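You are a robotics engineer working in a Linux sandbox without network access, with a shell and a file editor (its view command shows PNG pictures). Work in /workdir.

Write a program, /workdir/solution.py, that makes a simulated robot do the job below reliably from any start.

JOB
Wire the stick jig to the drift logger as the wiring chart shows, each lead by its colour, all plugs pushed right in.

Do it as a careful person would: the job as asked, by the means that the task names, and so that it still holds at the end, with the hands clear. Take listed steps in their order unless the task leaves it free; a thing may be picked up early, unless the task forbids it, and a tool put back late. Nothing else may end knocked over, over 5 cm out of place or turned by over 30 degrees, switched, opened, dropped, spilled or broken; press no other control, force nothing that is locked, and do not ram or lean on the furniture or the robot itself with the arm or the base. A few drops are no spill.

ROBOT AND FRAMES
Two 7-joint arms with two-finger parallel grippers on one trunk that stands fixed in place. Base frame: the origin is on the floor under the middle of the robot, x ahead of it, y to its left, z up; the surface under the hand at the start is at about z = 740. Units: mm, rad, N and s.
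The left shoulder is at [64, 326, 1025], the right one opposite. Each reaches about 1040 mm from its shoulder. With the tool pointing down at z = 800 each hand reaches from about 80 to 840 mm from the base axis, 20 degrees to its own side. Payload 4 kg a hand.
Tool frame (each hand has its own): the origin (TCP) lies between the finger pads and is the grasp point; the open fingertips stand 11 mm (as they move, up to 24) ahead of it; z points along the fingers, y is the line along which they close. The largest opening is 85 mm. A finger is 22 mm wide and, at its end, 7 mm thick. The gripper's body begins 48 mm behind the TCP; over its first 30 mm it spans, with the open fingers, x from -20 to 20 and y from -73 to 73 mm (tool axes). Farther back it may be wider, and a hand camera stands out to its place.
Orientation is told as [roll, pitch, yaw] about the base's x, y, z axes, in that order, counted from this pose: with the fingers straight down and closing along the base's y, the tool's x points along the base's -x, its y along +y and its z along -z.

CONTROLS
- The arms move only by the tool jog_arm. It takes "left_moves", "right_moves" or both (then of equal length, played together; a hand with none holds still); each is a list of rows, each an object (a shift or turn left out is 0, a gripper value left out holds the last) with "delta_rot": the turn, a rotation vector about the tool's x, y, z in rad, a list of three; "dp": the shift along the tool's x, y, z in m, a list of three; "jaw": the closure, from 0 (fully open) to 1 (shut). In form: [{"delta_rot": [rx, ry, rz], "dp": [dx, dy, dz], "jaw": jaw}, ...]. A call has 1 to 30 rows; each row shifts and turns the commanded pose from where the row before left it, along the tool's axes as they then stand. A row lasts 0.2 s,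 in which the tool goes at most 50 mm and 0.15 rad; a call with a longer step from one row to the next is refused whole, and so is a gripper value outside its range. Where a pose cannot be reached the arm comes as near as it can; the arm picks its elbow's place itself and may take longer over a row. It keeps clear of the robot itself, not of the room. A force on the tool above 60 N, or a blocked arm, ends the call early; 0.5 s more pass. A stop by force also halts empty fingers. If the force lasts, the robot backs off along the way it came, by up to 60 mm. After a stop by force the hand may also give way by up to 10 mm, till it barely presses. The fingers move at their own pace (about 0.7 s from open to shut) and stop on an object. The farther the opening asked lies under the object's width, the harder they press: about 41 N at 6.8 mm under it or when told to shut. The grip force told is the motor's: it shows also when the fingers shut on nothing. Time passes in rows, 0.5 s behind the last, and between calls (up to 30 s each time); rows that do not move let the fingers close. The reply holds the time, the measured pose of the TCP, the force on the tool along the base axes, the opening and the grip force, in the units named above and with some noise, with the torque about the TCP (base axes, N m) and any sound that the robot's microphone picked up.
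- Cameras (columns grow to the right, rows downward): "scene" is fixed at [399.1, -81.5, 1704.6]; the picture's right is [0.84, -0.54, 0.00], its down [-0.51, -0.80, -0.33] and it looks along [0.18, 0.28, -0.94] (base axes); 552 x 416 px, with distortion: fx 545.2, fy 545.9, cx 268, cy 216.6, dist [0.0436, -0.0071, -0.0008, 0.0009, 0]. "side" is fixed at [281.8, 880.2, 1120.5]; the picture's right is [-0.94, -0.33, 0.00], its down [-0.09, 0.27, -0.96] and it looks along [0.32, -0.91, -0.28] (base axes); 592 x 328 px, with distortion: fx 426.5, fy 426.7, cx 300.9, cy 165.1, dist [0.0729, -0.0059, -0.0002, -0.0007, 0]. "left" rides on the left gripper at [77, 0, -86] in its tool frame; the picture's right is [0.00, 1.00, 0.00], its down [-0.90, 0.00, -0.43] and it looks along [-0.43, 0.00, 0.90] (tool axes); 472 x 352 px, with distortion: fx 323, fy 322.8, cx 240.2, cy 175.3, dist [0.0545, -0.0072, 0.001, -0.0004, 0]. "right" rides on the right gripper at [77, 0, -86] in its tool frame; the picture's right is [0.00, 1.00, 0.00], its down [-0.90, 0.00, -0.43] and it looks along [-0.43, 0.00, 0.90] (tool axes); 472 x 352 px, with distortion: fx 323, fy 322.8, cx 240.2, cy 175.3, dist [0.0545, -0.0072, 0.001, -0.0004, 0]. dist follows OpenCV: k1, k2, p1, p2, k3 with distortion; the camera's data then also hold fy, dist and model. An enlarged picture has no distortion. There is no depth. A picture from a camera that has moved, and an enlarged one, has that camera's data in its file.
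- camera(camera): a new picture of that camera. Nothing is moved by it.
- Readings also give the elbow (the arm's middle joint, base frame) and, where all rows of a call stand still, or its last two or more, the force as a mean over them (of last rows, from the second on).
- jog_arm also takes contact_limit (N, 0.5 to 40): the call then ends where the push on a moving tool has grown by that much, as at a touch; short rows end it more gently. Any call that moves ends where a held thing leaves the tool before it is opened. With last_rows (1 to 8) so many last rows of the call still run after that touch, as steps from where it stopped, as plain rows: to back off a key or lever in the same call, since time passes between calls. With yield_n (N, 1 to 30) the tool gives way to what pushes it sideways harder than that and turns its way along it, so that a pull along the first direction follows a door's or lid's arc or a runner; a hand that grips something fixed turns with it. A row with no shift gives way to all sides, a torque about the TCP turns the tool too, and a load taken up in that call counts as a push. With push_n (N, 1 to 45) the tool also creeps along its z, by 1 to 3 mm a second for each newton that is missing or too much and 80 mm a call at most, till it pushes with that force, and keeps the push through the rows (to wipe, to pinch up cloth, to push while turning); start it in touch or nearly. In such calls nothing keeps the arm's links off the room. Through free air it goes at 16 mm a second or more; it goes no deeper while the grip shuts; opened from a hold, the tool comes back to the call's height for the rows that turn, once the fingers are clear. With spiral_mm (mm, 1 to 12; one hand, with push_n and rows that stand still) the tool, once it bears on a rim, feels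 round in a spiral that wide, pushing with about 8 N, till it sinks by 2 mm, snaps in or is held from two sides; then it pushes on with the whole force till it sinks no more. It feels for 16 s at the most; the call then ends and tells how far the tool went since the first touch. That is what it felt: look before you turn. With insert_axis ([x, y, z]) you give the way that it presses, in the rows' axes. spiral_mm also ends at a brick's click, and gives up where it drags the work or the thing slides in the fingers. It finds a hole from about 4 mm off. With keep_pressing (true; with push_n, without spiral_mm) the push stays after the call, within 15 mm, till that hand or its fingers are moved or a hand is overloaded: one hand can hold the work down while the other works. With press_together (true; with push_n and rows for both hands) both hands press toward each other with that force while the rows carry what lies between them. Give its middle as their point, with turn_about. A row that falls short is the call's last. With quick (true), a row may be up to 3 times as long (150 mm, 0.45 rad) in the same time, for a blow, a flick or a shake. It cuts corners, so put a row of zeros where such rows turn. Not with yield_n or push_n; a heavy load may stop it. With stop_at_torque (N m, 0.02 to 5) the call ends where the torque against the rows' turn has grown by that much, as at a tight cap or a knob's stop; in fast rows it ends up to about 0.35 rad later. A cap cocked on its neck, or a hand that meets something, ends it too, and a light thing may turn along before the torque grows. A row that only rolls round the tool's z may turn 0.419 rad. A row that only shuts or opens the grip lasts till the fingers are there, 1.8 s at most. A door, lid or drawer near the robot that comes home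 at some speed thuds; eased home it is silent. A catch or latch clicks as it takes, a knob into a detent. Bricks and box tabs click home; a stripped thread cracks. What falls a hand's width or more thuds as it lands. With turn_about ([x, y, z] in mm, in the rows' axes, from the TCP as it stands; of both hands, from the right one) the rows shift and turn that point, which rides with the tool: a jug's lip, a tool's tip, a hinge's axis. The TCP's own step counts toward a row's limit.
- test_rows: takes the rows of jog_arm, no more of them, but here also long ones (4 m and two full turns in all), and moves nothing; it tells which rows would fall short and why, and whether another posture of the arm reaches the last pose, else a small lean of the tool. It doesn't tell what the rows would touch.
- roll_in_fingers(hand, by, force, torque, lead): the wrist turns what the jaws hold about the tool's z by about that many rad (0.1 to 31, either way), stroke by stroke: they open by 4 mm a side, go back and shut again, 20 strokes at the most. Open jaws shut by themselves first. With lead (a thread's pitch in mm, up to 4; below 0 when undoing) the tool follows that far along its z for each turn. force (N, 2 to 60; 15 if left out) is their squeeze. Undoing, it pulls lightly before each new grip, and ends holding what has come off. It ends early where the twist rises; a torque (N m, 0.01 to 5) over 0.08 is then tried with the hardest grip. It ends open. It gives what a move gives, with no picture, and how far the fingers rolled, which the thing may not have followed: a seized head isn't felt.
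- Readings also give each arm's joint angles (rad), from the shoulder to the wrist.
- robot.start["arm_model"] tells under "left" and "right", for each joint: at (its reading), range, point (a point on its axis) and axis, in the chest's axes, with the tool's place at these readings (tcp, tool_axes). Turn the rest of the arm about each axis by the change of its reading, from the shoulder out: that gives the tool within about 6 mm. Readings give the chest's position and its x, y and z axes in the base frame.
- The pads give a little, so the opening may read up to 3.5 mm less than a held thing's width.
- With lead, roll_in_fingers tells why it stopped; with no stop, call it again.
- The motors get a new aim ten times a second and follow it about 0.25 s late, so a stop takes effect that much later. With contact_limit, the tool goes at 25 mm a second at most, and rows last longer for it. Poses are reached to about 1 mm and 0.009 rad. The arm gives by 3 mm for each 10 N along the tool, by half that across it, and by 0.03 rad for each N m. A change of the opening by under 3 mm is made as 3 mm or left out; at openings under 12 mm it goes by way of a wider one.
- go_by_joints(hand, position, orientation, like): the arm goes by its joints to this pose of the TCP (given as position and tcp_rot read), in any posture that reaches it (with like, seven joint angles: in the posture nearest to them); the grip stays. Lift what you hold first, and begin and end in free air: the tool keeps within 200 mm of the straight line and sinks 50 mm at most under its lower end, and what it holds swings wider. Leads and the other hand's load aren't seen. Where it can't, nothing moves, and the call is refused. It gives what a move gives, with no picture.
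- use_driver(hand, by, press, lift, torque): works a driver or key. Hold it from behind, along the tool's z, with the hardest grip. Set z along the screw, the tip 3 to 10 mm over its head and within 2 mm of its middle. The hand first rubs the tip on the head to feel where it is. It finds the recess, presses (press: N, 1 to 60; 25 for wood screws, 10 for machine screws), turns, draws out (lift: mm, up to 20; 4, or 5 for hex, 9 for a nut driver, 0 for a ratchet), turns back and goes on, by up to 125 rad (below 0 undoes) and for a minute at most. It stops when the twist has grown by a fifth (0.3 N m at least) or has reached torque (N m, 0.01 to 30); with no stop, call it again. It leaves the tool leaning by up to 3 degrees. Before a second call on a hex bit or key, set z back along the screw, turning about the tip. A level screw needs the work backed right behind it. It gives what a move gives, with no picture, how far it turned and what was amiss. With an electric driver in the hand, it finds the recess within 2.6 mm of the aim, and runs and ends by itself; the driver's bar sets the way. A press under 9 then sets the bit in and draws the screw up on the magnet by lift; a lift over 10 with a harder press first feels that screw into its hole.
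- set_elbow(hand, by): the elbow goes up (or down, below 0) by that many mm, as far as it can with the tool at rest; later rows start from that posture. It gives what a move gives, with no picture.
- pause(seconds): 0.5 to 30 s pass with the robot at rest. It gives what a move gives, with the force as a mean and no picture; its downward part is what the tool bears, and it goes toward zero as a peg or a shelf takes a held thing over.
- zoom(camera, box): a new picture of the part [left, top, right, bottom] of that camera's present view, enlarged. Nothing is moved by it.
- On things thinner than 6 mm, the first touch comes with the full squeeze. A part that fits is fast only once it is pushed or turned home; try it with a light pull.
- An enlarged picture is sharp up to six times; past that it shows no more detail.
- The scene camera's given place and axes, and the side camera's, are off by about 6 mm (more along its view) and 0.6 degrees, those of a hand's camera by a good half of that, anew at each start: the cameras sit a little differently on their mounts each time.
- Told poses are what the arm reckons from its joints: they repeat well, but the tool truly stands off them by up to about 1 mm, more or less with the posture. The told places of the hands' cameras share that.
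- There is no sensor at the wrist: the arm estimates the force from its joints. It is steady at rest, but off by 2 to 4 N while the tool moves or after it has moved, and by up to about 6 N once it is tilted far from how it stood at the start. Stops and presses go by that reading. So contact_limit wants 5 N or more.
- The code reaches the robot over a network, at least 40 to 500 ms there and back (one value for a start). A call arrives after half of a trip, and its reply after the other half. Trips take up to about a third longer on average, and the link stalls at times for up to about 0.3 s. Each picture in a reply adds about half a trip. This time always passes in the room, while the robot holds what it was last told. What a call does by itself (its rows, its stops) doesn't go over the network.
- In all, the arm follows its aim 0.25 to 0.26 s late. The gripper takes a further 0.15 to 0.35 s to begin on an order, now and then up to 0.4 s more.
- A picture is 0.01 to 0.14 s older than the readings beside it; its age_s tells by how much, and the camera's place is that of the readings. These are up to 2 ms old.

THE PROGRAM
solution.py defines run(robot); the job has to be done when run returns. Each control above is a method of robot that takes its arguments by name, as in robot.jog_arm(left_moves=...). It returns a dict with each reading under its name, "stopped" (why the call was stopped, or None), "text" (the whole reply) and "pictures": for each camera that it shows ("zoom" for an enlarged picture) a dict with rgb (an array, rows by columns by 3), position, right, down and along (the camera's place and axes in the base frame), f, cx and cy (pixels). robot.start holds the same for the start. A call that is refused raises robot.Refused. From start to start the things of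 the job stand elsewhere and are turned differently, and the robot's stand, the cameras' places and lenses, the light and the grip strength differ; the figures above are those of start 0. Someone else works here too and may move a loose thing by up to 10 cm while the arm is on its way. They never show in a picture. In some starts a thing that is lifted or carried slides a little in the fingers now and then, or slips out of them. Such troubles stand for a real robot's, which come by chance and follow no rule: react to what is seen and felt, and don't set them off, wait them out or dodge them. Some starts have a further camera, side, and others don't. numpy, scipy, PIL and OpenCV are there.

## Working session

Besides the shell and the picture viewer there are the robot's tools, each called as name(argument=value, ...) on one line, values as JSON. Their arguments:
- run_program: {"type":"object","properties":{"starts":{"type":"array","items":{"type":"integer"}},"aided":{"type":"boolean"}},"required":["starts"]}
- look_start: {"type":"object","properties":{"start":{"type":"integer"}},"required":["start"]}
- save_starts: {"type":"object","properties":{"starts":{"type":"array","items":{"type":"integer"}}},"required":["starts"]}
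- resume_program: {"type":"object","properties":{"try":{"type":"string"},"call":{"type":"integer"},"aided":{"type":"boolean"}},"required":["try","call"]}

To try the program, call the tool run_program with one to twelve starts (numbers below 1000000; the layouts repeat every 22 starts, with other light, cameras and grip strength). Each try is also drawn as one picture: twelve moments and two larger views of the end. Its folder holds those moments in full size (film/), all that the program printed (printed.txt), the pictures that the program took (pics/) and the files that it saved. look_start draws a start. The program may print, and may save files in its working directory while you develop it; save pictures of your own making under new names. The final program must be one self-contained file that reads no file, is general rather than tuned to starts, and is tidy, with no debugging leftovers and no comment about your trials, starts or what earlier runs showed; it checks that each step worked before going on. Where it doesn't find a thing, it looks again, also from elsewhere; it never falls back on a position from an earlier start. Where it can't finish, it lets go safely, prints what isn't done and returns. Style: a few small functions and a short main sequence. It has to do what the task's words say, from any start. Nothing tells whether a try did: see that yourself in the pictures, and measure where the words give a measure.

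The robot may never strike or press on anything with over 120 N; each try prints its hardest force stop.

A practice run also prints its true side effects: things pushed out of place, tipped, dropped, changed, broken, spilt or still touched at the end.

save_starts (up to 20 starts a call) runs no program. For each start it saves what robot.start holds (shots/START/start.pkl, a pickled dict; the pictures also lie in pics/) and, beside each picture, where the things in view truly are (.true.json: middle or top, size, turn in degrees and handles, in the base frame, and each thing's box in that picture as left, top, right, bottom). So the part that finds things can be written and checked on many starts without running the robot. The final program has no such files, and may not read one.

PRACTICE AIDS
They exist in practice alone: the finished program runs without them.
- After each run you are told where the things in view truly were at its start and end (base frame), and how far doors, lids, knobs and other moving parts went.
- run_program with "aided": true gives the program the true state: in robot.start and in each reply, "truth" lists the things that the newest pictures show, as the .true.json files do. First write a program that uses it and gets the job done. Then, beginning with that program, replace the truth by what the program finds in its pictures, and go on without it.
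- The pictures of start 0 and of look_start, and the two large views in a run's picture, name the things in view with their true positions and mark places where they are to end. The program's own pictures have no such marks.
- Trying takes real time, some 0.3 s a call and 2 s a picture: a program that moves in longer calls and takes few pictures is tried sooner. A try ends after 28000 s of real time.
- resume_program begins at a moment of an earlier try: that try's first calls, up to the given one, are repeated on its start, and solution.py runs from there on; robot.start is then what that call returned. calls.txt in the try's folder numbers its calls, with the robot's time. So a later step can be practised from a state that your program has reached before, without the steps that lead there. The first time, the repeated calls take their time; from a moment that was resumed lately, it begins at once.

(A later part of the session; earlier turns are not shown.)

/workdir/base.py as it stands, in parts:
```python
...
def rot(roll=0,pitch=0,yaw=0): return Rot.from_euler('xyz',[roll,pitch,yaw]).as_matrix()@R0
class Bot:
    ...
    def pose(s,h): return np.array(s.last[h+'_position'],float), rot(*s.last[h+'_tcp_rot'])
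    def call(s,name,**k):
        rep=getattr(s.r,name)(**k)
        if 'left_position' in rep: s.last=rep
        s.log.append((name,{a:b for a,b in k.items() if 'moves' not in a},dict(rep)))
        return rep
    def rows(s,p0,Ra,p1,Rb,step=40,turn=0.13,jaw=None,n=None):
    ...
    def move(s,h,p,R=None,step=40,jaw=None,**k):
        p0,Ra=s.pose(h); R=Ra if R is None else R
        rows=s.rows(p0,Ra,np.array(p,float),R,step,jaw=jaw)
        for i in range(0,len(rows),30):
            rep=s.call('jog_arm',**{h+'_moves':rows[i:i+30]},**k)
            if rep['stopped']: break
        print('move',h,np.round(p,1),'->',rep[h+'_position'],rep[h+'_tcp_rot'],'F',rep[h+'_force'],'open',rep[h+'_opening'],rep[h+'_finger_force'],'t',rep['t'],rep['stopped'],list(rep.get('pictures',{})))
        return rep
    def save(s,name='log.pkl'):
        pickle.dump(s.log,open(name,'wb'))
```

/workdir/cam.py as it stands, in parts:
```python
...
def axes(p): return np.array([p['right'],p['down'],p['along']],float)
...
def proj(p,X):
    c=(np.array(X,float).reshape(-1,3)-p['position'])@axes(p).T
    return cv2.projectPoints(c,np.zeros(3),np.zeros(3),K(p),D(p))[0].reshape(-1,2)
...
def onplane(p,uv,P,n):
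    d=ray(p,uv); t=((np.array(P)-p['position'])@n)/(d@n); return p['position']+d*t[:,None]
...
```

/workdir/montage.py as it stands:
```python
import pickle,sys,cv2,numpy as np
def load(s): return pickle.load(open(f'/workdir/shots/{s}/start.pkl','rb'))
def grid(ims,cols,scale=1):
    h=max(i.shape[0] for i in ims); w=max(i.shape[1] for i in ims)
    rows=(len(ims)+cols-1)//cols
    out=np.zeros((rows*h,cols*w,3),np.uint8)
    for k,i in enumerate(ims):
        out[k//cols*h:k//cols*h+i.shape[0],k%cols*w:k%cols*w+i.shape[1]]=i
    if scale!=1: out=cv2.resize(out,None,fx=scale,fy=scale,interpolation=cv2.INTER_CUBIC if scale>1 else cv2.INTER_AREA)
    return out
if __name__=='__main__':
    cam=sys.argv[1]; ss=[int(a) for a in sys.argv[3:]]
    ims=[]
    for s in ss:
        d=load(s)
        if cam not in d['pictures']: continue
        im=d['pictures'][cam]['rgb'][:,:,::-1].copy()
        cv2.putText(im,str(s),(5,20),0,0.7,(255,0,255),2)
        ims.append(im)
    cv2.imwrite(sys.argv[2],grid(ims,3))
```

View /workdir/tmp/a.png

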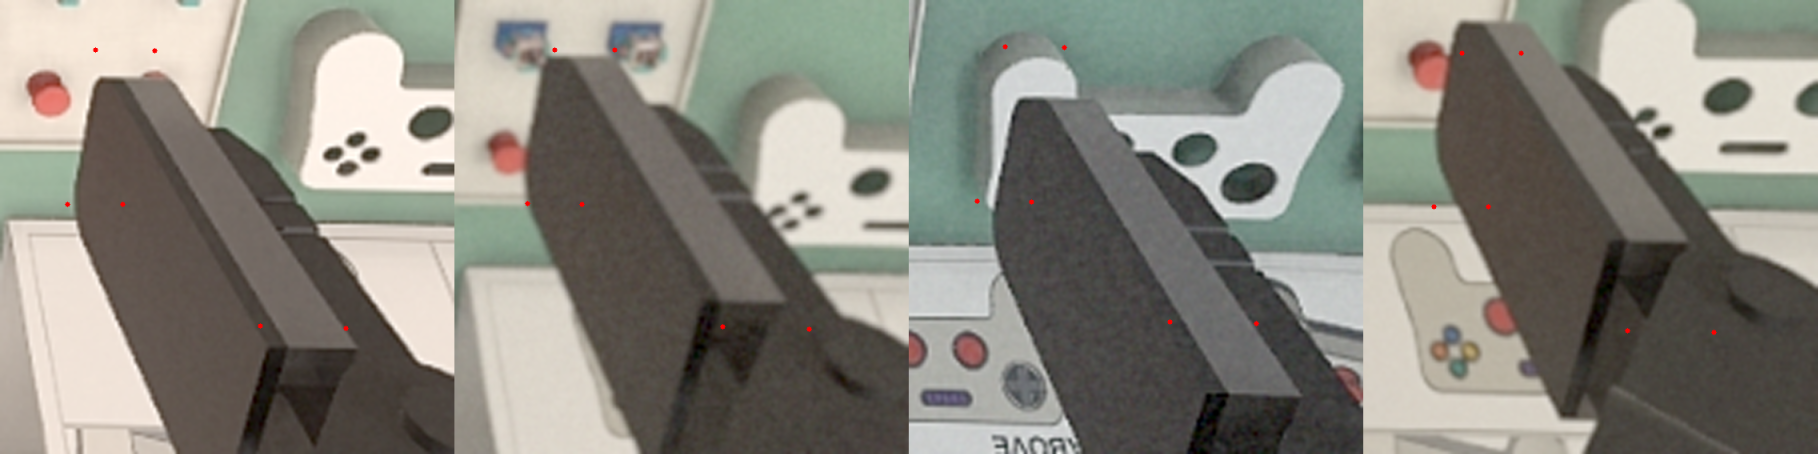

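```bash
cd /workdir; cat > t4.py <<'EOF'
from cam import *
from montage import load,grid
from base import rot
from scipy.spatial.transform import Rotation as Rot
from scipy.optimize import least_squares
from scipy.ndimage import map_coordinates, gaussian_filter
import sys
def pad_edges(half,tip=11.,w=11.,cx=9.5,cz=10.0,th=7.5):
    lines=[((cx,1.5,cz),(cx,6,cz),(1,0,1),4),((6,0,tip),(-6,0,tip),(0,-1,0),10),((-w,0,5),(-w,0,-18),(-1,-1,0),16),((w,th,6),(w,th,1),(1,1,0),4)]
    P=[];T=[];O=[];I=[]
    for sg in(-1,1):
        for k,(a,b,o,n) in enumerate(lines):
            f=np.array([1,sg,1.]); a=(np.array(a)+[0,half,0])*f; b=(np.array(b)+[0,half,0])*f
            P+=list(np.linspace(a,b,n)); T+=[b-a]*n; O+=[np.array(o)*f]*n; I+=[k]*n
    return np.array(P),np.array(T),np.array(O),np.array(I)
def calib(p,R,P0,half,**kw):
    pos=R.T@(p['position']-P0); ax=axes(p)@R
    P,T,O,I=pad_edges(half,**kw)
    def pr(X,v):
        a=ax@Rot.from_rotvec(v[3:]).as_matrix().T
        return proj(dict(p,position=pos+v[:3],right=a[0],down=a[1],along=a[2]),X)
    v0=np.zeros(6); u=pr(P,v0); t=pr(P+T*.01,v0)-u; n=np.c_[t[:,1],-t[:,0]]; n/=np.linalg.norm(n,axis=1)[:,None]
    n*=np.sign(((pr(P+O*.1,v0)-u)*n).sum(1))[:,None]
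    g=p['rgb'].astype(float).mean(2)
    lg=gaussian_filter(np.log(g+20),1.0)
    S=lambda im,q: map_coordinates(im,[q[...,1],q[...,0]],order=1,mode='nearest')
    G=np.stack(np.meshgrid(*[np.arange(-9,9.1,.75)]*3),-1).reshape(-1,3)
    q=pr((P[None]-G[:,None]).reshape(-1,3),v0).reshape(len(G),-1,2)
    sc=np.clip(S(lg,q+2*n)-S(lg,q-2*n),-.2,.6).mean(1)
    v=np.r_[G[np.argmax(sc)],0,0,0]
    lin=gaussian_filter((g/255)**2.0,0.6)
    for it in range(2):
        u=pr(P,v); ts=np.arange(-4,4.01,.25)
        prof=S(lin,u[:,None]+ts[None,:,None]*n[:,None]); d=np.gradient(prof,axis=1)
        wt=np.clip(d-0.4*d.max(1,keepdims=True),0,None); off=(wt*ts).sum(1)/(wt.sum(1)+1e-9)
        ok=prof[:,-5:].mean(1)>2*prof[:,:5].mean(1)
        tgt=u+off[:,None]*n
        res=lambda v: np.r_[(((pr(P,v)-tgt)*n).sum(1)/0.3)[ok],v[:3]/3,v[3:]/0.004]
        v=least_squares(res,v,loss='soft_l1',x_scale=[1,1,1,.003,.003,.003]).x
    r=((pr(P,v)-tgt)*n).sum(1)
    return v,sc.max(),ok.mean(),[np.median(r[ok&(I==k)]) if (ok&(I==k)).any() else np.nan for k in range(4)],np.median(abs(r[ok])),pr(P,v)
if __name__=='__main__':
    np.set_printoptions(precision=2,suppress=True,linewidth=150)
    V=[];E=[];ims=[];Q=[]
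    for s in range(40):
      for h in('left','right'):
        d=load(s); p=d['pictures'][h]; R=rot(*d[h+'_tcp_rot']); P=np.array(d[h+'_position'])
        v,sc,ok,e,m,u=calib(p,R,P,d[h+'_opening']/2,**eval(sys.argv[1]))
        V.append(np.r_[v[:3],np.degrees(v[3:])]);E.append(e);Q.append((sc,ok,m))
        im=cv2.resize(np.clip((p['rgb'][200:352,:,::-1]/255.)**0.55*255,0,255).astype(np.uint8),None,fx=1.5,fy=1.5)
        for q in u: cv2.circle(im,tuple(((q-[0,200]+.5)*1.5).astype(int)),1,(0,0,255),-1)
        ims.append(im)
    V=np.array(V);Q=np.array(Q);print('mean',V.mean(0),'sd',V.std(0),'max',abs(V).max(0)); print(np.nanmean(E,0),np.nanstd(E,0)); print(Q.min(0),Q.mean(0),Q.max(0))
    cv2.imwrite('tmp/a.png',grid([ims[i] for i in list(np.argsort(Q[:,0])[:3])+list(np.argsort(-Q[:,2])[:3])],2))
EOF
python3 t4.py "{}"
```

```text
mean [-0.65  0.07 -0.82 -0.05  0.37  0.03] sd [2.69 2.14 4.15 0.31 0.4  0.27] max [ 7.46  6.32 13.3   1.61  1.75  0.79]
[ 0.12 -0.02  0.14  1.41] [0.33 0.08 0.1  0.83]
[0.28 0.62 0.09] [0.43 0.83 0.2 ] [0.51 0.99 0.56]
```

View /workdir/tmp/a.png

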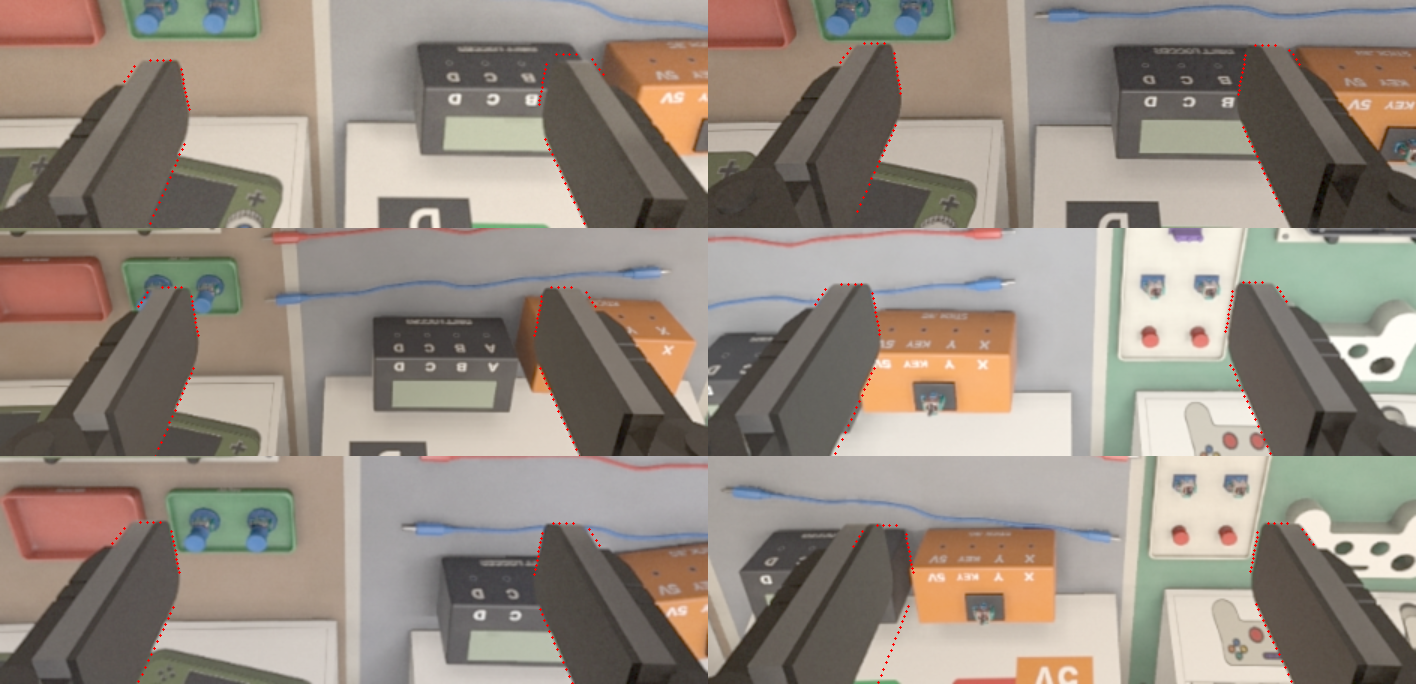

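```bash
cd /workdir; python3 -c "
from cam import *
from montage import load
np.set_printoptions(precision=0,suppress=True)
for s,pts in((1,[(547,234),(400,211),(500,410)]),(3,[(495,197),(400,189),(496,400)]),(9,[(445,196),(360,188),(510,400)])):
    print(s,onplane(load(s)['pictures']['scene'],pts,[0,0,740],np.array([0,0,1.])).tolist())
"
cat > main_explore.py <<'EOF'
def run(robot):
    b=Bot(robot); up=np.array([0,0,1.])
    def both(pl,Rl,pr,Rr):
        a=b.pose('left');c=b.pose('right')
        n=max(len(b.rows(*a,np.array(pl,float),Rl)),len(b.rows(*c,np.array(pr,float),Rr)))
        r=b.call('jog_arm',left_moves=b.rows(*a,np.array(pl,float),Rl,n=n),right_moves=b.rows(*c,np.array(pr,float),Rr,n=n))
        print(r['left_position'],r['right_position'],r['left_elbow'],r['right_elbow'],r['stopped'])
    both([365,300,810],rot(0,0,1.571),[365,-230,810],rot(0,0,-1.571))
    b.call('camera',camera='left');b.call('camera',camera='right')
    both([480,300,1000],rot(0,0,0.8),[420,-300,1000],rot(0,0,-1.571))
    b.move('left',[560,80,1020],rot(0,-1.0,0))
    b.call('camera',camera='left')
    b.move('left',[620,80,1020],rot(0,0,0))
    b.call('camera',camera='left')
    T=[t['centre'] for t in robot.start['truth'] if t['name']=='yellow lead']
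    y0=T[0][1] if T else 80
    b.move('left',[620,y0+170,980],rot(0,0.2,1.571))
    b.call('camera',camera='left')
    P=[t for t in robot.start['truth'] if t['name'].endswith(' plug')]
    for h,sg in(('left',1),('right',-1)):
        if h=='right':
            b.move('left',[480,350,1000],rot(0,0,1.571))
            b.move('right',[620,y0-170,980],rot(0,0.2,-1.571))
            b.call('camera',camera='right')
        Q=[t for t in P if sg*(t['centre'][1]-y0)>0]
        for t in Q[:2]:
            b.move(h,[t['centre'][0],t['centre'][1],840],rot(0,0,sg*1.571),jaw=0.72)
            b.call('camera',camera=h)
    b.save()
EOF
cat base.py main_explore.py > solution.py
```

```text
1 [[200.74428496677035, -653.3330216475038, 740.0], [541.950223121504, -702.5351741687646, 740.0], [197.4075870033379, 107.68774584631637, 740.0]]
3 [[201.29813536267605, -690.8312241242159, 740.0], [439.69486054818657, -672.5985733345069, 740.0], [200.47269901460874, 156.2177045164898, 740.0]]
9 [[206.7768704293327, -546.3468895120562, 740.0], [427.8979006466007, -571.1211564901654, 740.0], [203.82600911937203, 265.1494285622181, 740.0]]
```

run_program(starts=[2,4,5,7,17,20], aided=true)

```text
start 2: the program ran to its end; ended at 30 s after 21 calls; force stops 0; side effects: none; picture: runs/008_start2/film.png
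truly, at the start (base frame, mm): yellow lead middle [536.0, -34.0, 742.0]; yellow plug middle [535.0, 156.0, 746.0], turned -179.0 degrees; yellow plug middle [538.0, -223.0, 746.0], turned -179.0 degrees; blue lead middle [658.0, -75.0, 742.0]; blue plug middle [639.0, 114.0, 746.0], turned -175.0 degrees; blue plug middle [675.0, -263.0, 746.0], turned -175.0 degrees; green lead middle [488.0, -10.0, 742.0]; green plug middle [475.0, 179.0, 746.0], turned -176.0 degrees; green plug middle [503.0, -199.0, 746.0], turned -176.0 degrees; red lead middle [588.0, -72.0, 742.0]; red plug middle [579.0, 117.0, 746.0], turned -177.0 degrees; red plug middle [598.0, -261.0, 746.0], turned -177.0 degrees; button pad middle [517.0, 277.0, 755.0], turned -90.0 degrees; direction pad middle [517.0, 331.0, 754.0], turned -90.0 degrees; lock ring middle [542.0, -371.0, 773.0], turned -90.0 degrees; menu key strip middle [577.0, 304.0, 754.0], turned -90.0 degrees
truly, at the end (base frame, mm): yellow lead middle [536.0, -34.0, 742.0]; yellow plug middle [535.0, 156.0, 746.0], turned -179.0 degrees; yellow plug middle [538.0, -223.0, 746.0], turned -179.0 degrees; blue lead middle [658.0, -75.0, 742.0]; blue plug middle [639.0, 114.0, 746.0], turned -175.0 degrees; blue plug middle [675.0, -263.0, 746.0], turned -175.0 degrees; green lead middle [488.0, -10.0, 742.0]; green plug middle [475.0, 179.0, 746.0], turned -176.0 degrees; green plug middle [503.0, -199.0, 746.0], turned -176.0 degrees; red lead middle [588.0, -72.0, 742.0]; red plug middle [579.0, 117.0, 746.0], turned -177.0 degrees; red plug middle [598.0, -261.0, 746.0], turned -177.0 degrees; new stick middle [655.0, -343.0, 762.0], turned -90.0 degrees; green tray middle [657.0, -370.0, 746.0], turned -90.0 degrees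; new stick middle [655.0, -397.0, 762.0], turned -90.0 degrees; lock ring middle [542.0, -371.0, 773.0], turned -90.0 degrees
[364.3, 300.4, 810.1] [364.8, -229.8, 810.7] [239.0, 333.0, 1406.0] [259.1, -338.0, 1395.2] None
[479.6, 300.2, 1000.5] [420.3, -300.2, 999.6] [192.0, 360.8, 1423.1] [141.0, -373.0, 1435.9] None
move left [ 560   80 1020] -> [560.4, 78.5, 1019.4] [-0.005, -0.992, 0.002] F [-3.1, -0.2, 0.8] open 85.1 0.1 t 8.6 None []
move left [ 620   80 1020] -> [620.1, 81.7, 1020.0] [0.003, -0.005, 0.002] F [-0.5, 0.6, 2.6] open 85.1 0.1 t 12.6 None []
move left [620. 136. 980.] -> [620.0, 135.0, 980.5] [-0.004, 0.196, 1.565] F [1.1, 0.3, 1.5] open 85.1 0.1 t 16.8 None []
move left [535. 156. 840.] -> [534.3, 155.8, 840.1] [0.003, 0.007, 1.569] F [-0.7, -2.0, 4.1] open 23.2 0.0 t 19.3 None []
move left [639. 114. 840.] -> [639.0, 113.8, 839.2] [0.01, -0.007, 1.569] F [-0.7, 1.9, 4.2] open 23.2 0.0 t 20.9 None []
move left [ 480  350 1000] -> [477.1, 349.7, 998.4] [-0.005, 0.001, 1.576] F [0.5, 0.9, 2.4] open 23.2 0.1 t 23.8 None []
move right [ 620. -204.  980.] -> [620.9, -204.4, 979.8] [-0.007, 0.201, -1.573] F [1.4, 1.1, -0.7] open 85.1 0.0 t 25.7 None []
move right [ 538. -223.  840.] -> [538.2, -224.3, 839.4] [0.003, 0.002, -1.572] F [0.3, 0.5, 0.0] open 24.3 0.1 t 27.6 None []
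move right [ 675. -263.  840.] -> [674.6, -263.3, 839.6] [0.0, 0.004, -1.574] F [1.1, 0.9, 0.7] open 24.3 0.0 t 29.4 None []

start 4: the program ran to its end; ended at 29 s after 21 calls; force stops 0; side effects: none; picture: runs/008_start4/film.png
truly, at the start (base frame, mm): yellow lead middle [532.0, 6.0, 742.0]; yellow plug middle [535.0, 195.0, 746.0], turned 179.0 degrees; yellow plug middle [531.0, -184.0, 746.0], turned 179.0 degrees; blue lead middle [689.0, -17.0, 742.0]; blue plug middle [669.0, 171.0, 746.0], turned -174.0 degrees; blue plug middle [710.0, -206.0, 746.0], turned -174.0 degrees; green lead middle [486.0, 29.0, 742.0]; green plug middle [486.0, 219.0, 746.0], turned -180.0 degrees; green plug middle [487.0, -160.0, 746.0], turned -180.0 degrees; red lead middle [587.0, -6.0, 742.0]; red plug middle [579.0, 184.0, 746.0], turned -177.0 degrees; red plug middle [598.0, -195.0, 746.0], turned -177.0 degrees; lock ring middle [542.0, -321.0, 773.0], turned -90.0 degrees; new stick middle [655.0, -293.0, 762.0], turned -90.0 degrees; handheld middle [530.0, -405.0, 760.0], turned -90.0 degrees; new stick middle [655.0, -347.0, 762.0], turned -90.0 degrees
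truly, at the end (base frame, mm): yellow lead middle [532.0, 6.0, 742.0]; yellow plug middle [535.0, 195.0, 746.0], turned 179.0 degrees; blue lead middle [689.0, -17.0, 742.0]; blue plug middle [669.0, 171.0, 746.0], turned -174.0 degrees; blue plug middle [710.0, -206.0, 746.0], turned -174.0 degrees; green lead middle [486.0, 29.0, 742.0]; green plug middle [486.0, 219.0, 746.0], turned -180.0 degrees; green plug middle [487.0, -160.0, 746.0], turned -180.0 degrees; red lead middle [587.0, -6.0, 742.0]; red plug middle [579.0, 184.0, 746.0], turned -177.0 degrees; red plug middle [598.0, -195.0, 746.0], turned -177.0 degrees; new stick middle [655.0, -293.0, 762.0], turned -90.0 degrees; green tray middle [657.0, -320.0, 746.0], turned -90.0 degrees; new stick middle [655.0, -347.0, 762.0], turned -90.0 degrees; drift logger middle [738.0, -48.0, 773.0], turned -90.0 degrees; lock ring middle [542.0, -321.0, 773.0], turned -90.0 degrees
[364.9, 300.4, 809.7] [364.4, -230.7, 809.5] [269.1, 478.0, 1359.0] [257.9, -334.0, 1396.0] None
[479.1, 300.3, 1001.1] [419.9, -300.0, 1000.2] [268.7, 538.1, 1324.9] [140.0, -368.9, 1435.8] None
move left [ 560   80 1020] -> [559.4, 78.9, 1019.0] [0.015, -0.998, -0.014] F [-3.3, -1.5, 3.5] open 85.1 0.1 t 8.6 None []
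move left [ 620   80 1020] -> [612.1, 81.1, 1020.4] [-0.009, -0.143, 0.0] F [-1.5, -1.2, -1.4] open 85.1 0.0 t 11.4 None []
move left [620. 176. 980.] -> [620.0, 176.4, 980.7] [-0.002, 0.197, 1.574] F [-1.9, -0.9, -3.0] open 85.1 0.1 t 15.1 None []
move left [535. 195. 840.] -> [535.0, 195.5, 839.6] [-0.003, -0.004, 1.571] F [1.5, 0.7, 1.2] open 24.1 0.0 t 17.3 None []
move left [669. 171. 840.] -> [668.2, 170.7, 839.6] [0.005, -0.001, 1.569] F [-1.5, 1.5, -0.4] open 24.1 0.0 t 19.3 None []
move left [ 480  350 1000] -> [479.9, 350.6, 998.7] [-0.005, 0.005, 1.569] F [0.4, -0.4, -0.2] open 24.1 0.1 t 22.0 None []
move right [ 620. -164.  980.] -> [620.5, -164.0, 981.4] [0.002, 0.201, -1.569] F [0.7, -0.2, 0.6] open 85.1 0.0 t 24.1 None []
move right [ 531. -184.  840.] -> [531.2, -183.7, 839.2] [0.0, 0.007, -1.572] F [-0.3, 1.2, 0.8] open 24.1 0.0 t 26.2 None []
move right [ 710. -206.  840.] -> [710.4, -206.0, 840.8] [-0.003, 0.0, -1.572] F [-0.6, 0.9, -0.3] open 24.1 0.0 t 28.5 None []

start 5: the program ran to its end; ended at 33 s after 21 calls; force stops 0; side effects: none; picture: runs/008_start5/film.png
truly, at the start (base frame, mm): yellow lead middle [528.0, 24.0, 742.0]; yellow plug middle [537.0, 213.0, 746.0], turned 178.0 degrees; yellow plug middle [522.0, -166.0, 746.0], turned 178.0 degrees; blue lead middle [623.0, 107.0, 742.0]; blue plug middle [612.0, 296.0, 746.0], turned -175.0 degrees; blue plug middle [639.0, -81.0, 746.0], turned -179.0 degrees; green lead middle [494.0, 104.0, 742.0]; green plug middle [502.0, 294.0, 746.0], turned 178.0 degrees; green plug middle [488.0, -85.0, 746.0], turned 178.0 degrees; red lead middle [632.0, 28.0, 743.0]; red plug middle [650.0, 216.0, 746.0], turned -179.0 degrees; red plug middle [611.0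, -159.0, 746.0], turned -179.0 degrees; lock ring middle [542.0, -271.0, 773.0], turned -90.0 degrees; handheld middle [530.0, -355.0, 760.0], turned -90.0 degrees; new stick middle [655.0, -243.0, 762.0], turned -90.0 degrees; button pad middle [517.0, 377.0, 755.0], turned -90.0 degrees
truly, at the end (base frame, mm): yellow lead middle [528.0, 24.0, 742.0]; yellow plug middle [537.0, 213.0, 746.0], turned 178.0 degrees; yellow plug middle [522.0, -166.0, 746.0], turned 178.0 degrees; blue lead middle [623.0, 107.0, 742.0]; blue plug middle [612.0, 296.0, 746.0], turned -175.0 degrees; blue plug middle [639.0, -81.0, 746.0], turned -179.0 degrees; green lead middle [494.0, 104.0, 742.0]; green plug middle [502.0, 294.0, 746.0], turned 178.0 degrees; green plug middle [488.0, -85.0, 746.0], turned 178.0 degrees; red lead middle [632.0, 28.0, 743.0]; red plug middle [650.0, 216.0, 746.0], turned -179.0 degrees; red plug middle [611.0, -159.0, 746.0], turned -179.0 degrees; drift logger middle [738.0, 2.0, 773.0], turned -90.0 degrees; new stick middle [655.0, -243.0, 762.0], turned -90.0 degrees; green tray middle [657.0, -270.0, 746.0], turned -90.0 degrees; lock ring middle [542.0, -271.0, 773.0], turned -90.0 degrees
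[364.7, 299.8, 810.3] [365.0, -229.4, 810.6] [240.2, 348.0, 1405.0] [248.0, -310.0, 1400.9] None
[479.8, 300.0, 999.5] [420.3, -300.2, 1000.6] [195.1, 377.9, 1419.9] [135.8, -349.9, 1438.1] None
move left [ 560   80 1020] -> [561.0, 79.4, 1020.1] [-0.004, -0.995, 0.005] F [1.4, 0.1, 0.5] open 85.2 0.2 t 9.4 None []
move left [ 620   80 1020] -> [619.8, 80.0, 1020.0] [0.0, -0.007, -0.001] F [0.4, -0.3, -0.1] open 85.2 0.0 t 13.0 None []
move left [620. 194. 980.] -> [619.9, 194.7, 980.4] [0.005, 0.196, 1.569] F [0.5, -0.6, -0.5] open 85.2 0.0 t 16.9 None []
move left [537. 213. 840.] -> [536.7, 212.5, 839.8] [-0.002, 0.002, 1.571] F [1.4, 0.3, 0.2] open 24.4 0.1 t 19.8 None []
move left [612. 296. 840.] -> [612.2, 296.8, 840.6] [0.0, 0.004, 1.571] F [-0.1, 0.7, 0.5] open 24.4 0.0 t 21.8 None []
move left [ 480  350 1000] -> [480.1, 348.3, 1000.5] [-0.003, -0.005, 1.571] F [1.0, 0.6, 0.2] open 24.4 0.0 t 24.5 None []
move right [ 620. -146.  980.] -> [621.0, -147.8, 980.4] [0.0, 0.201, -1.574] F [1.2, -0.8, 1.0] open 85.2 0.0 t 27.5 None []
move right [ 522. -166.  840.] -> [521.9, -164.7, 838.7] [-0.002, 0.005, -1.575] F [2.3, -0.8, 0.8] open 23.6 0.1 t 30.6 None []
move right [639. -81. 840.] -> [638.8, -81.2, 840.2] [-0.003, -0.007, -1.574] F [-0.3, -0.6, 0.1] open 23.6 0.1 t 32.7 None []

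start 7: the program ran to its end; ended at 26 s after 21 calls; force stops 0; side effects: none; picture: runs/008_start7/film.png
truly, at the start (base frame, mm): yellow lead middle [524.0, -29.0, 742.0]; yellow plug middle [526.0, 160.0, 746.0], turned 180.0 degrees; yellow plug middle [524.0, -219.0, 746.0], turned 180.0 degrees; blue lead middle [666.0, -83.0, 742.0]; blue plug middle [638.0, 105.0, 746.0], turned -172.0 degrees; blue plug middle [692.0, -271.0, 746.0], turned -172.0 degrees; green lead middle [490.0, -15.0, 742.0]; green plug middle [491.0, 175.0, 746.0], turned -180.0 degrees; green plug middle [491.0, -204.0, 746.0], turned -180.0 degrees; red lead middle [598.0, -35.0, 742.0]; red plug middle [584.0, 154.0, 746.0], turned -176.0 degrees; red plug middle [614.0, -224.0, 746.0], turned -176.0 degrees; button pad middle [517.0, 277.0, 755.0], turned -90.0 degrees; menu key strip middle [577.0, 304.0, 754.0], turned -90.0 degrees; direction pad middle [517.0, 331.0, 754.0], turned -90.0 degrees; plug-in stick module middle [639.0, 277.0, 756.0], turned -90.0 degrees
truly, at the end (base frame, mm): yellow lead middle [524.0, -29.0, 742.0]; yellow plug middle [526.0, 160.0, 746.0], turned 180.0 degrees; yellow plug middle [524.0, -219.0, 746.0], turned 180.0 degrees; blue lead middle [666.0, -83.0, 742.0]; blue plug middle [638.0, 105.0, 746.0], turned -172.0 degrees; blue plug middle [692.0, -271.0, 746.0], turned -172.0 degrees; green lead middle [490.0, -15.0, 742.0]; green plug middle [491.0, 175.0, 746.0], turned -180.0 degrees; green plug middle [491.0, -204.0, 746.0], turned -180.0 degrees; red lead middle [598.0, -35.0, 742.0]; red plug middle [584.0, 154.0, 746.0], turned -176.0 degrees; red plug middle [614.0, -224.0, 746.0], turned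 -176.0 degrees; new stick middle [655.0, -343.0, 762.0], turned -90.0 degrees; green tray middle [657.0, -370.0, 746.0], turned -90.0 degrees; new stick middle [655.0, -397.0, 762.0], turned -90.0 degrees; lock ring middle [542.0, -371.0, 773.0], turned -90.0 degrees
[365.0, 300.1, 810.2] [365.2, -230.0, 810.3] [241.2, 346.1, 1404.1] [252.1, -320.0, 1399.1] None
[478.9, 300.0, 1000.0] [419.4, -299.9, 1000.6] [195.1, 376.0, 1420.8] [137.0, -357.2, 1438.0] None
move left [ 560   80 1020] -> [559.5, 79.5, 1020.6] [0.005, -0.997, -0.01] F [-1.1, -0.1, -0.3] open 85.1 0.0 t 8.0 None []
move left [ 620   80 1020] -> [620.4, 79.6, 1020.9] [-0.007, -0.007, 0.002] F [0.0, -1.0, 0.4] open 85.1 0.1 t 11.1 None []
move left [620. 141. 980.] -> [620.0, 141.8, 979.9] [0.005, 0.195, 1.573] F [0.8, 0.7, 1.8] open 85.1 0.1 t 14.4 None []
move left [526. 160. 840.] -> [526.6, 159.7, 839.9] [0.0, 0.003, 1.569] F [1.4, 0.6, 0.3] open 24.3 0.0 t 16.2 None []
move left [638. 105. 840.] -> [637.5, 104.2, 840.2] [0.0, 0.0, 1.569] F [0.2, -0.1, 0.3] open 24.3 0.0 t 17.9 None []
move left [ 480  350 1000] -> [479.9, 350.2, 1000.3] [-0.002, 0.0, 1.569] F [-0.1, -0.8, 0.7] open 24.3 0.0 t 20.6 None []
move right [ 620. -199.  980.] -> [620.7, -197.9, 980.3] [0.0, 0.198, -1.569] F [1.2, 1.5, -0.5] open 85.1 0.1 t 22.4 None []
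move right [ 524. -219.  840.] -> [523.5, -220.0, 839.5] [0.007, 0.002, -1.571] F [0.3, -0.7, -2.2] open 24.0 0.1 t 24.2 None []
move right [ 692. -271.  840.] -> [693.2, -270.9, 840.3] [-0.006, 0.0, -1.571] F [0.6, -0.1, -1.8] open 24.0 0.1 t 26.0 None []

start 17: the program ran to its end; ended at 27 s after 21 calls; force stops 0; side effects: none; picture: runs/008_start17/film.png
truly, at the start (base frame, mm): yellow lead middle [531.0, 108.0, 742.0]; yellow plug middle [541.0, 298.0, 746.0], turned 177.0 degrees; yellow plug middle [522.0, -81.0, 746.0], turned 177.0 degrees; blue lead middle [598.0, 19.0, 742.0]; blue plug middle [614.0, 208.0, 746.0], turned 175.0 degrees; blue plug middle [582.0, -170.0, 746.0], turned 175.0 degrees; green lead middle [506.0, 30.0, 742.0]; green plug middle [494.0, 219.0, 746.0], turned -176.0 degrees; green plug middle [521.0, -159.0, 746.0], turned -176.0 degrees; red lead middle [701.0, -52.0, 742.0]; red plug middle [654.0, 132.0, 746.0], turned -165.0 degrees; red plug middle [749.0, -235.0, 746.0], turned -166.0 degrees; lock ring middle [542.0, -271.0, 773.0], turned -90.0 degrees; new stick middle [655.0, -243.0, 762.0], turned -90.0 degrees; handheld middle [530.0, -355.0, 760.0], turned -90.0 degrees; button pad middle [517.0, 377.0, 755.0], turned -90.0 degrees
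truly, at the end (base frame, mm): yellow lead middle [531.0, 108.0, 742.0]; yellow plug middle [541.0, 298.0, 746.0], turned 177.0 degrees; yellow plug middle [522.0, -81.0, 746.0], turned 177.0 degrees; blue lead middle [598.0, 19.0, 742.0]; blue plug middle [614.0, 208.0, 746.0], turned 175.0 degrees; blue plug middle [582.0, -170.0, 746.0], turned 175.0 degrees; green lead middle [506.0, 30.0, 742.0]; green plug middle [494.0, 219.0, 746.0], turned -176.0 degrees; green plug middle [521.0, -159.0, 746.0], turned -176.0 degrees; red lead middle [701.0, -52.0, 742.0]; red plug middle [654.0, 132.0, 746.0], turned -165.0 degrees; red plug middle [749.0, -235.0, 746.0], turned -166.0 degrees; lock ring middle [542.0, -271.0, 773.0], turned -90.0 degrees; new stick middle [655.0, -243.0, 762.0], turned -90.0 degrees; green tray middle [657.0, -270.0, 746.0], turned -90.0 degrees; new stick middle [655.0, -297.0, 762.0], turned -90.0 degrees
[365.0, 300.8, 809.9] [364.7, -230.5, 810.3] [240.0, 344.1, 1405.0] [243.0, -296.8, 1401.9] None
[479.3, 299.3, 1000.5] [419.4, -300.2, 999.3] [194.8, 375.1, 1420.9] [136.0, -341.1, 1439.0] None
move left [ 560   80 1020] -> [560.6, 79.2, 1020.1] [-0.003, -0.997, 0.004] F [-2.7, -3.1, -1.0] open 85.1 0.0 t 8.1 None []
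move left [ 620   80 1020] -> [620.0, 79.6, 1020.0] [-0.002, 0.0, -0.002] F [-0.1, -0.7, -0.5] open 85.1 0.0 t 11.1 None []
move left [620. 278. 980.] -> [619.8, 279.0, 980.7] [-0.004, 0.199, 1.573] F [0.5, 0.3, -1.4] open 85.1 0.0 t 14.5 None []
move left [541. 298. 840.] -> [540.9, 298.1, 840.0] [0.005, -0.004, 1.567] F [-0.3, 1.2, -0.6] open 24.4 0.0 t 16.5 None []
move left [614. 208. 840.] -> [614.4, 208.2, 839.8] [-0.002, -0.002, 1.571] F [0.0, -2.7, -2.2] open 24.4 0.0 t 17.9 None []
move left [ 480  350 1000] -> [478.8, 350.4, 1000.1] [-0.009, 0.003, 1.571] F [-0.4, -0.5, -1.4] open 24.4 0.0 t 20.1 None []
move right [620. -62. 980.] -> [622.0, -63.7, 981.4] [0.0, 0.202, -1.576] F [-1.2, 0.0, -1.4] open 85.1 0.0 t 23.1 None []
move right [522. -81. 840.] -> [522.1, -80.0, 839.0] [0.0, 0.003, -1.571] F [0.2, -1.5, -0.5] open 23.9 0.0 t 25.6 None []
move right [ 582. -170.  840.] -> [582.0, -170.4, 840.4] [0.002, 0.003, -1.572] F [-1.2, -0.6, -0.3] open 23.9 0.0 t 27.0 None []

start 20: the program ran to its end; ended at 26 s after 21 calls; force stops 0; side effects: none; picture: runs/008_start20/film.png
truly, at the start (base frame, mm): yellow lead middle [536.0, -18.0, 742.0]; yellow plug middle [530.0, 172.0, 746.0], turned -178.0 degrees; yellow plug middle [543.0, -207.0, 746.0], turned -178.0 degrees; blue lead middle [680.0, -71.0, 742.0]; blue plug middle [616.0, 107.0, 746.0], turned -161.0 degrees; blue plug middle [743.0, -250.0, 746.0], turned -161.0 degrees; green lead middle [489.0, -25.0, 742.0]; green plug middle [492.0, 165.0, 746.0], turned 179.0 degrees; green plug middle [486.0, -214.0, 746.0], turned 179.0 degrees; red lead middle [561.0, 56.0, 742.0]; red plug middle [568.0, 245.0, 746.0], turned 178.0 degrees; red plug middle [556.0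, -133.0, 746.0], turned 178.0 degrees; lock ring middle [542.0, -321.0, 773.0], turned -90.0 degrees; button pad middle [517.0, 327.0, 755.0], turned -90.0 degrees; handheld middle [530.0, -405.0, 760.0], turned -90.0 degrees; new stick middle [655.0, -293.0, 762.0], turned -90.0 degrees
truly, at the end (base frame, mm): yellow lead middle [536.0, -18.0, 742.0]; yellow plug middle [530.0, 172.0, 746.0], turned -178.0 degrees; yellow plug middle [543.0, -207.0, 746.0], turned -178.0 degrees; blue lead middle [680.0, -71.0, 742.0]; blue plug middle [616.0, 107.0, 746.0], turned -161.0 degrees; blue plug middle [743.0, -250.0, 746.0], turned -161.0 degrees; green lead middle [489.0, -25.0, 742.0]; green plug middle [492.0, 165.0, 746.0], turned 179.0 degrees; green plug middle [486.0, -214.0, 746.0], turned 179.0 degrees; red lead middle [561.0, 56.0, 742.0]; red plug middle [568.0, 245.0, 746.0], turned 178.0 degrees; red plug middle [556.0, -133.0, 746.0], turned 178.0 degrees; new stick middle [655.0, -293.0, 762.0], turned -90.0 degrees; green tray middle [657.0, -320.0, 746.0], turned -90.0 degrees; new stick middle [655.0, -347.0, 762.0], turned -90.0 degrees; drift logger middle [738.0, -48.0, 773.0], turned -90.0 degrees
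[364.7, 300.2, 810.0] [364.5, -230.3, 810.4] [238.9, 333.8, 1406.1] [263.0, -345.9, 1392.9] None
[479.9, 300.4, 1000.8] [419.0, -300.4, 1000.3] [193.0, 365.1, 1423.0] [138.9, -378.8, 1435.2] None
move left [ 560   80 1020] -> [561.0, 80.3, 1018.9] [0.014, -1.0, -0.012] F [0.1, 3.2, -1.2] open 85.0 0.0 t 8.2 None []
move left [ 620   80 1020] -> [619.5, 79.9, 1020.9] [-0.005, 0.0, 0.0] F [-1.2, -0.1, 1.0] open 85.0 0.0 t 11.3 None []
move left [620. 152. 980.] -> [619.9, 152.6, 979.2] [0.0, 0.199, 1.576] F [-1.0, -0.3, -0.3] open 85.0 0.1 t 14.7 None []
move left [530. 172. 840.] -> [529.5, 172.5, 839.9] [-0.004, -0.003, 1.569] F [-0.4, -0.6, 0.6] open 24.5 0.1 t 16.5 None []
move left [616. 107. 840.] -> [616.9, 106.4, 840.1] [0.007, -0.002, 1.569] F [-1.8, 0.6, 1.1] open 24.5 0.0 t 17.8 None []
move left [ 480  350 1000] -> [478.3, 350.9, 999.1] [-0.003, 0.005, 1.569] F [0.3, -0.1, -1.4] open 24.5 0.0 t 20.3 None []
move right [ 620. -188.  980.] -> [620.8, -188.1, 980.6] [-0.007, 0.197, -1.572] F [-1.9, -1.9, -0.2] open 85.0 0.0 t 22.1 None []
move right [ 543. -207.  840.] -> [543.5, -206.5, 839.4] [0.012, 0.003, -1.574] F [1.6, -1.3, 0.2] open 24.5 0.1 t 24.1 None []
move right [ 743. -250.  840.] -> [743.3, -249.5, 838.9] [-0.002, 0.005, -1.573] F [-0.9, -1.9, 0.0] open 24.5 0.1 t 26.2 None []
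```

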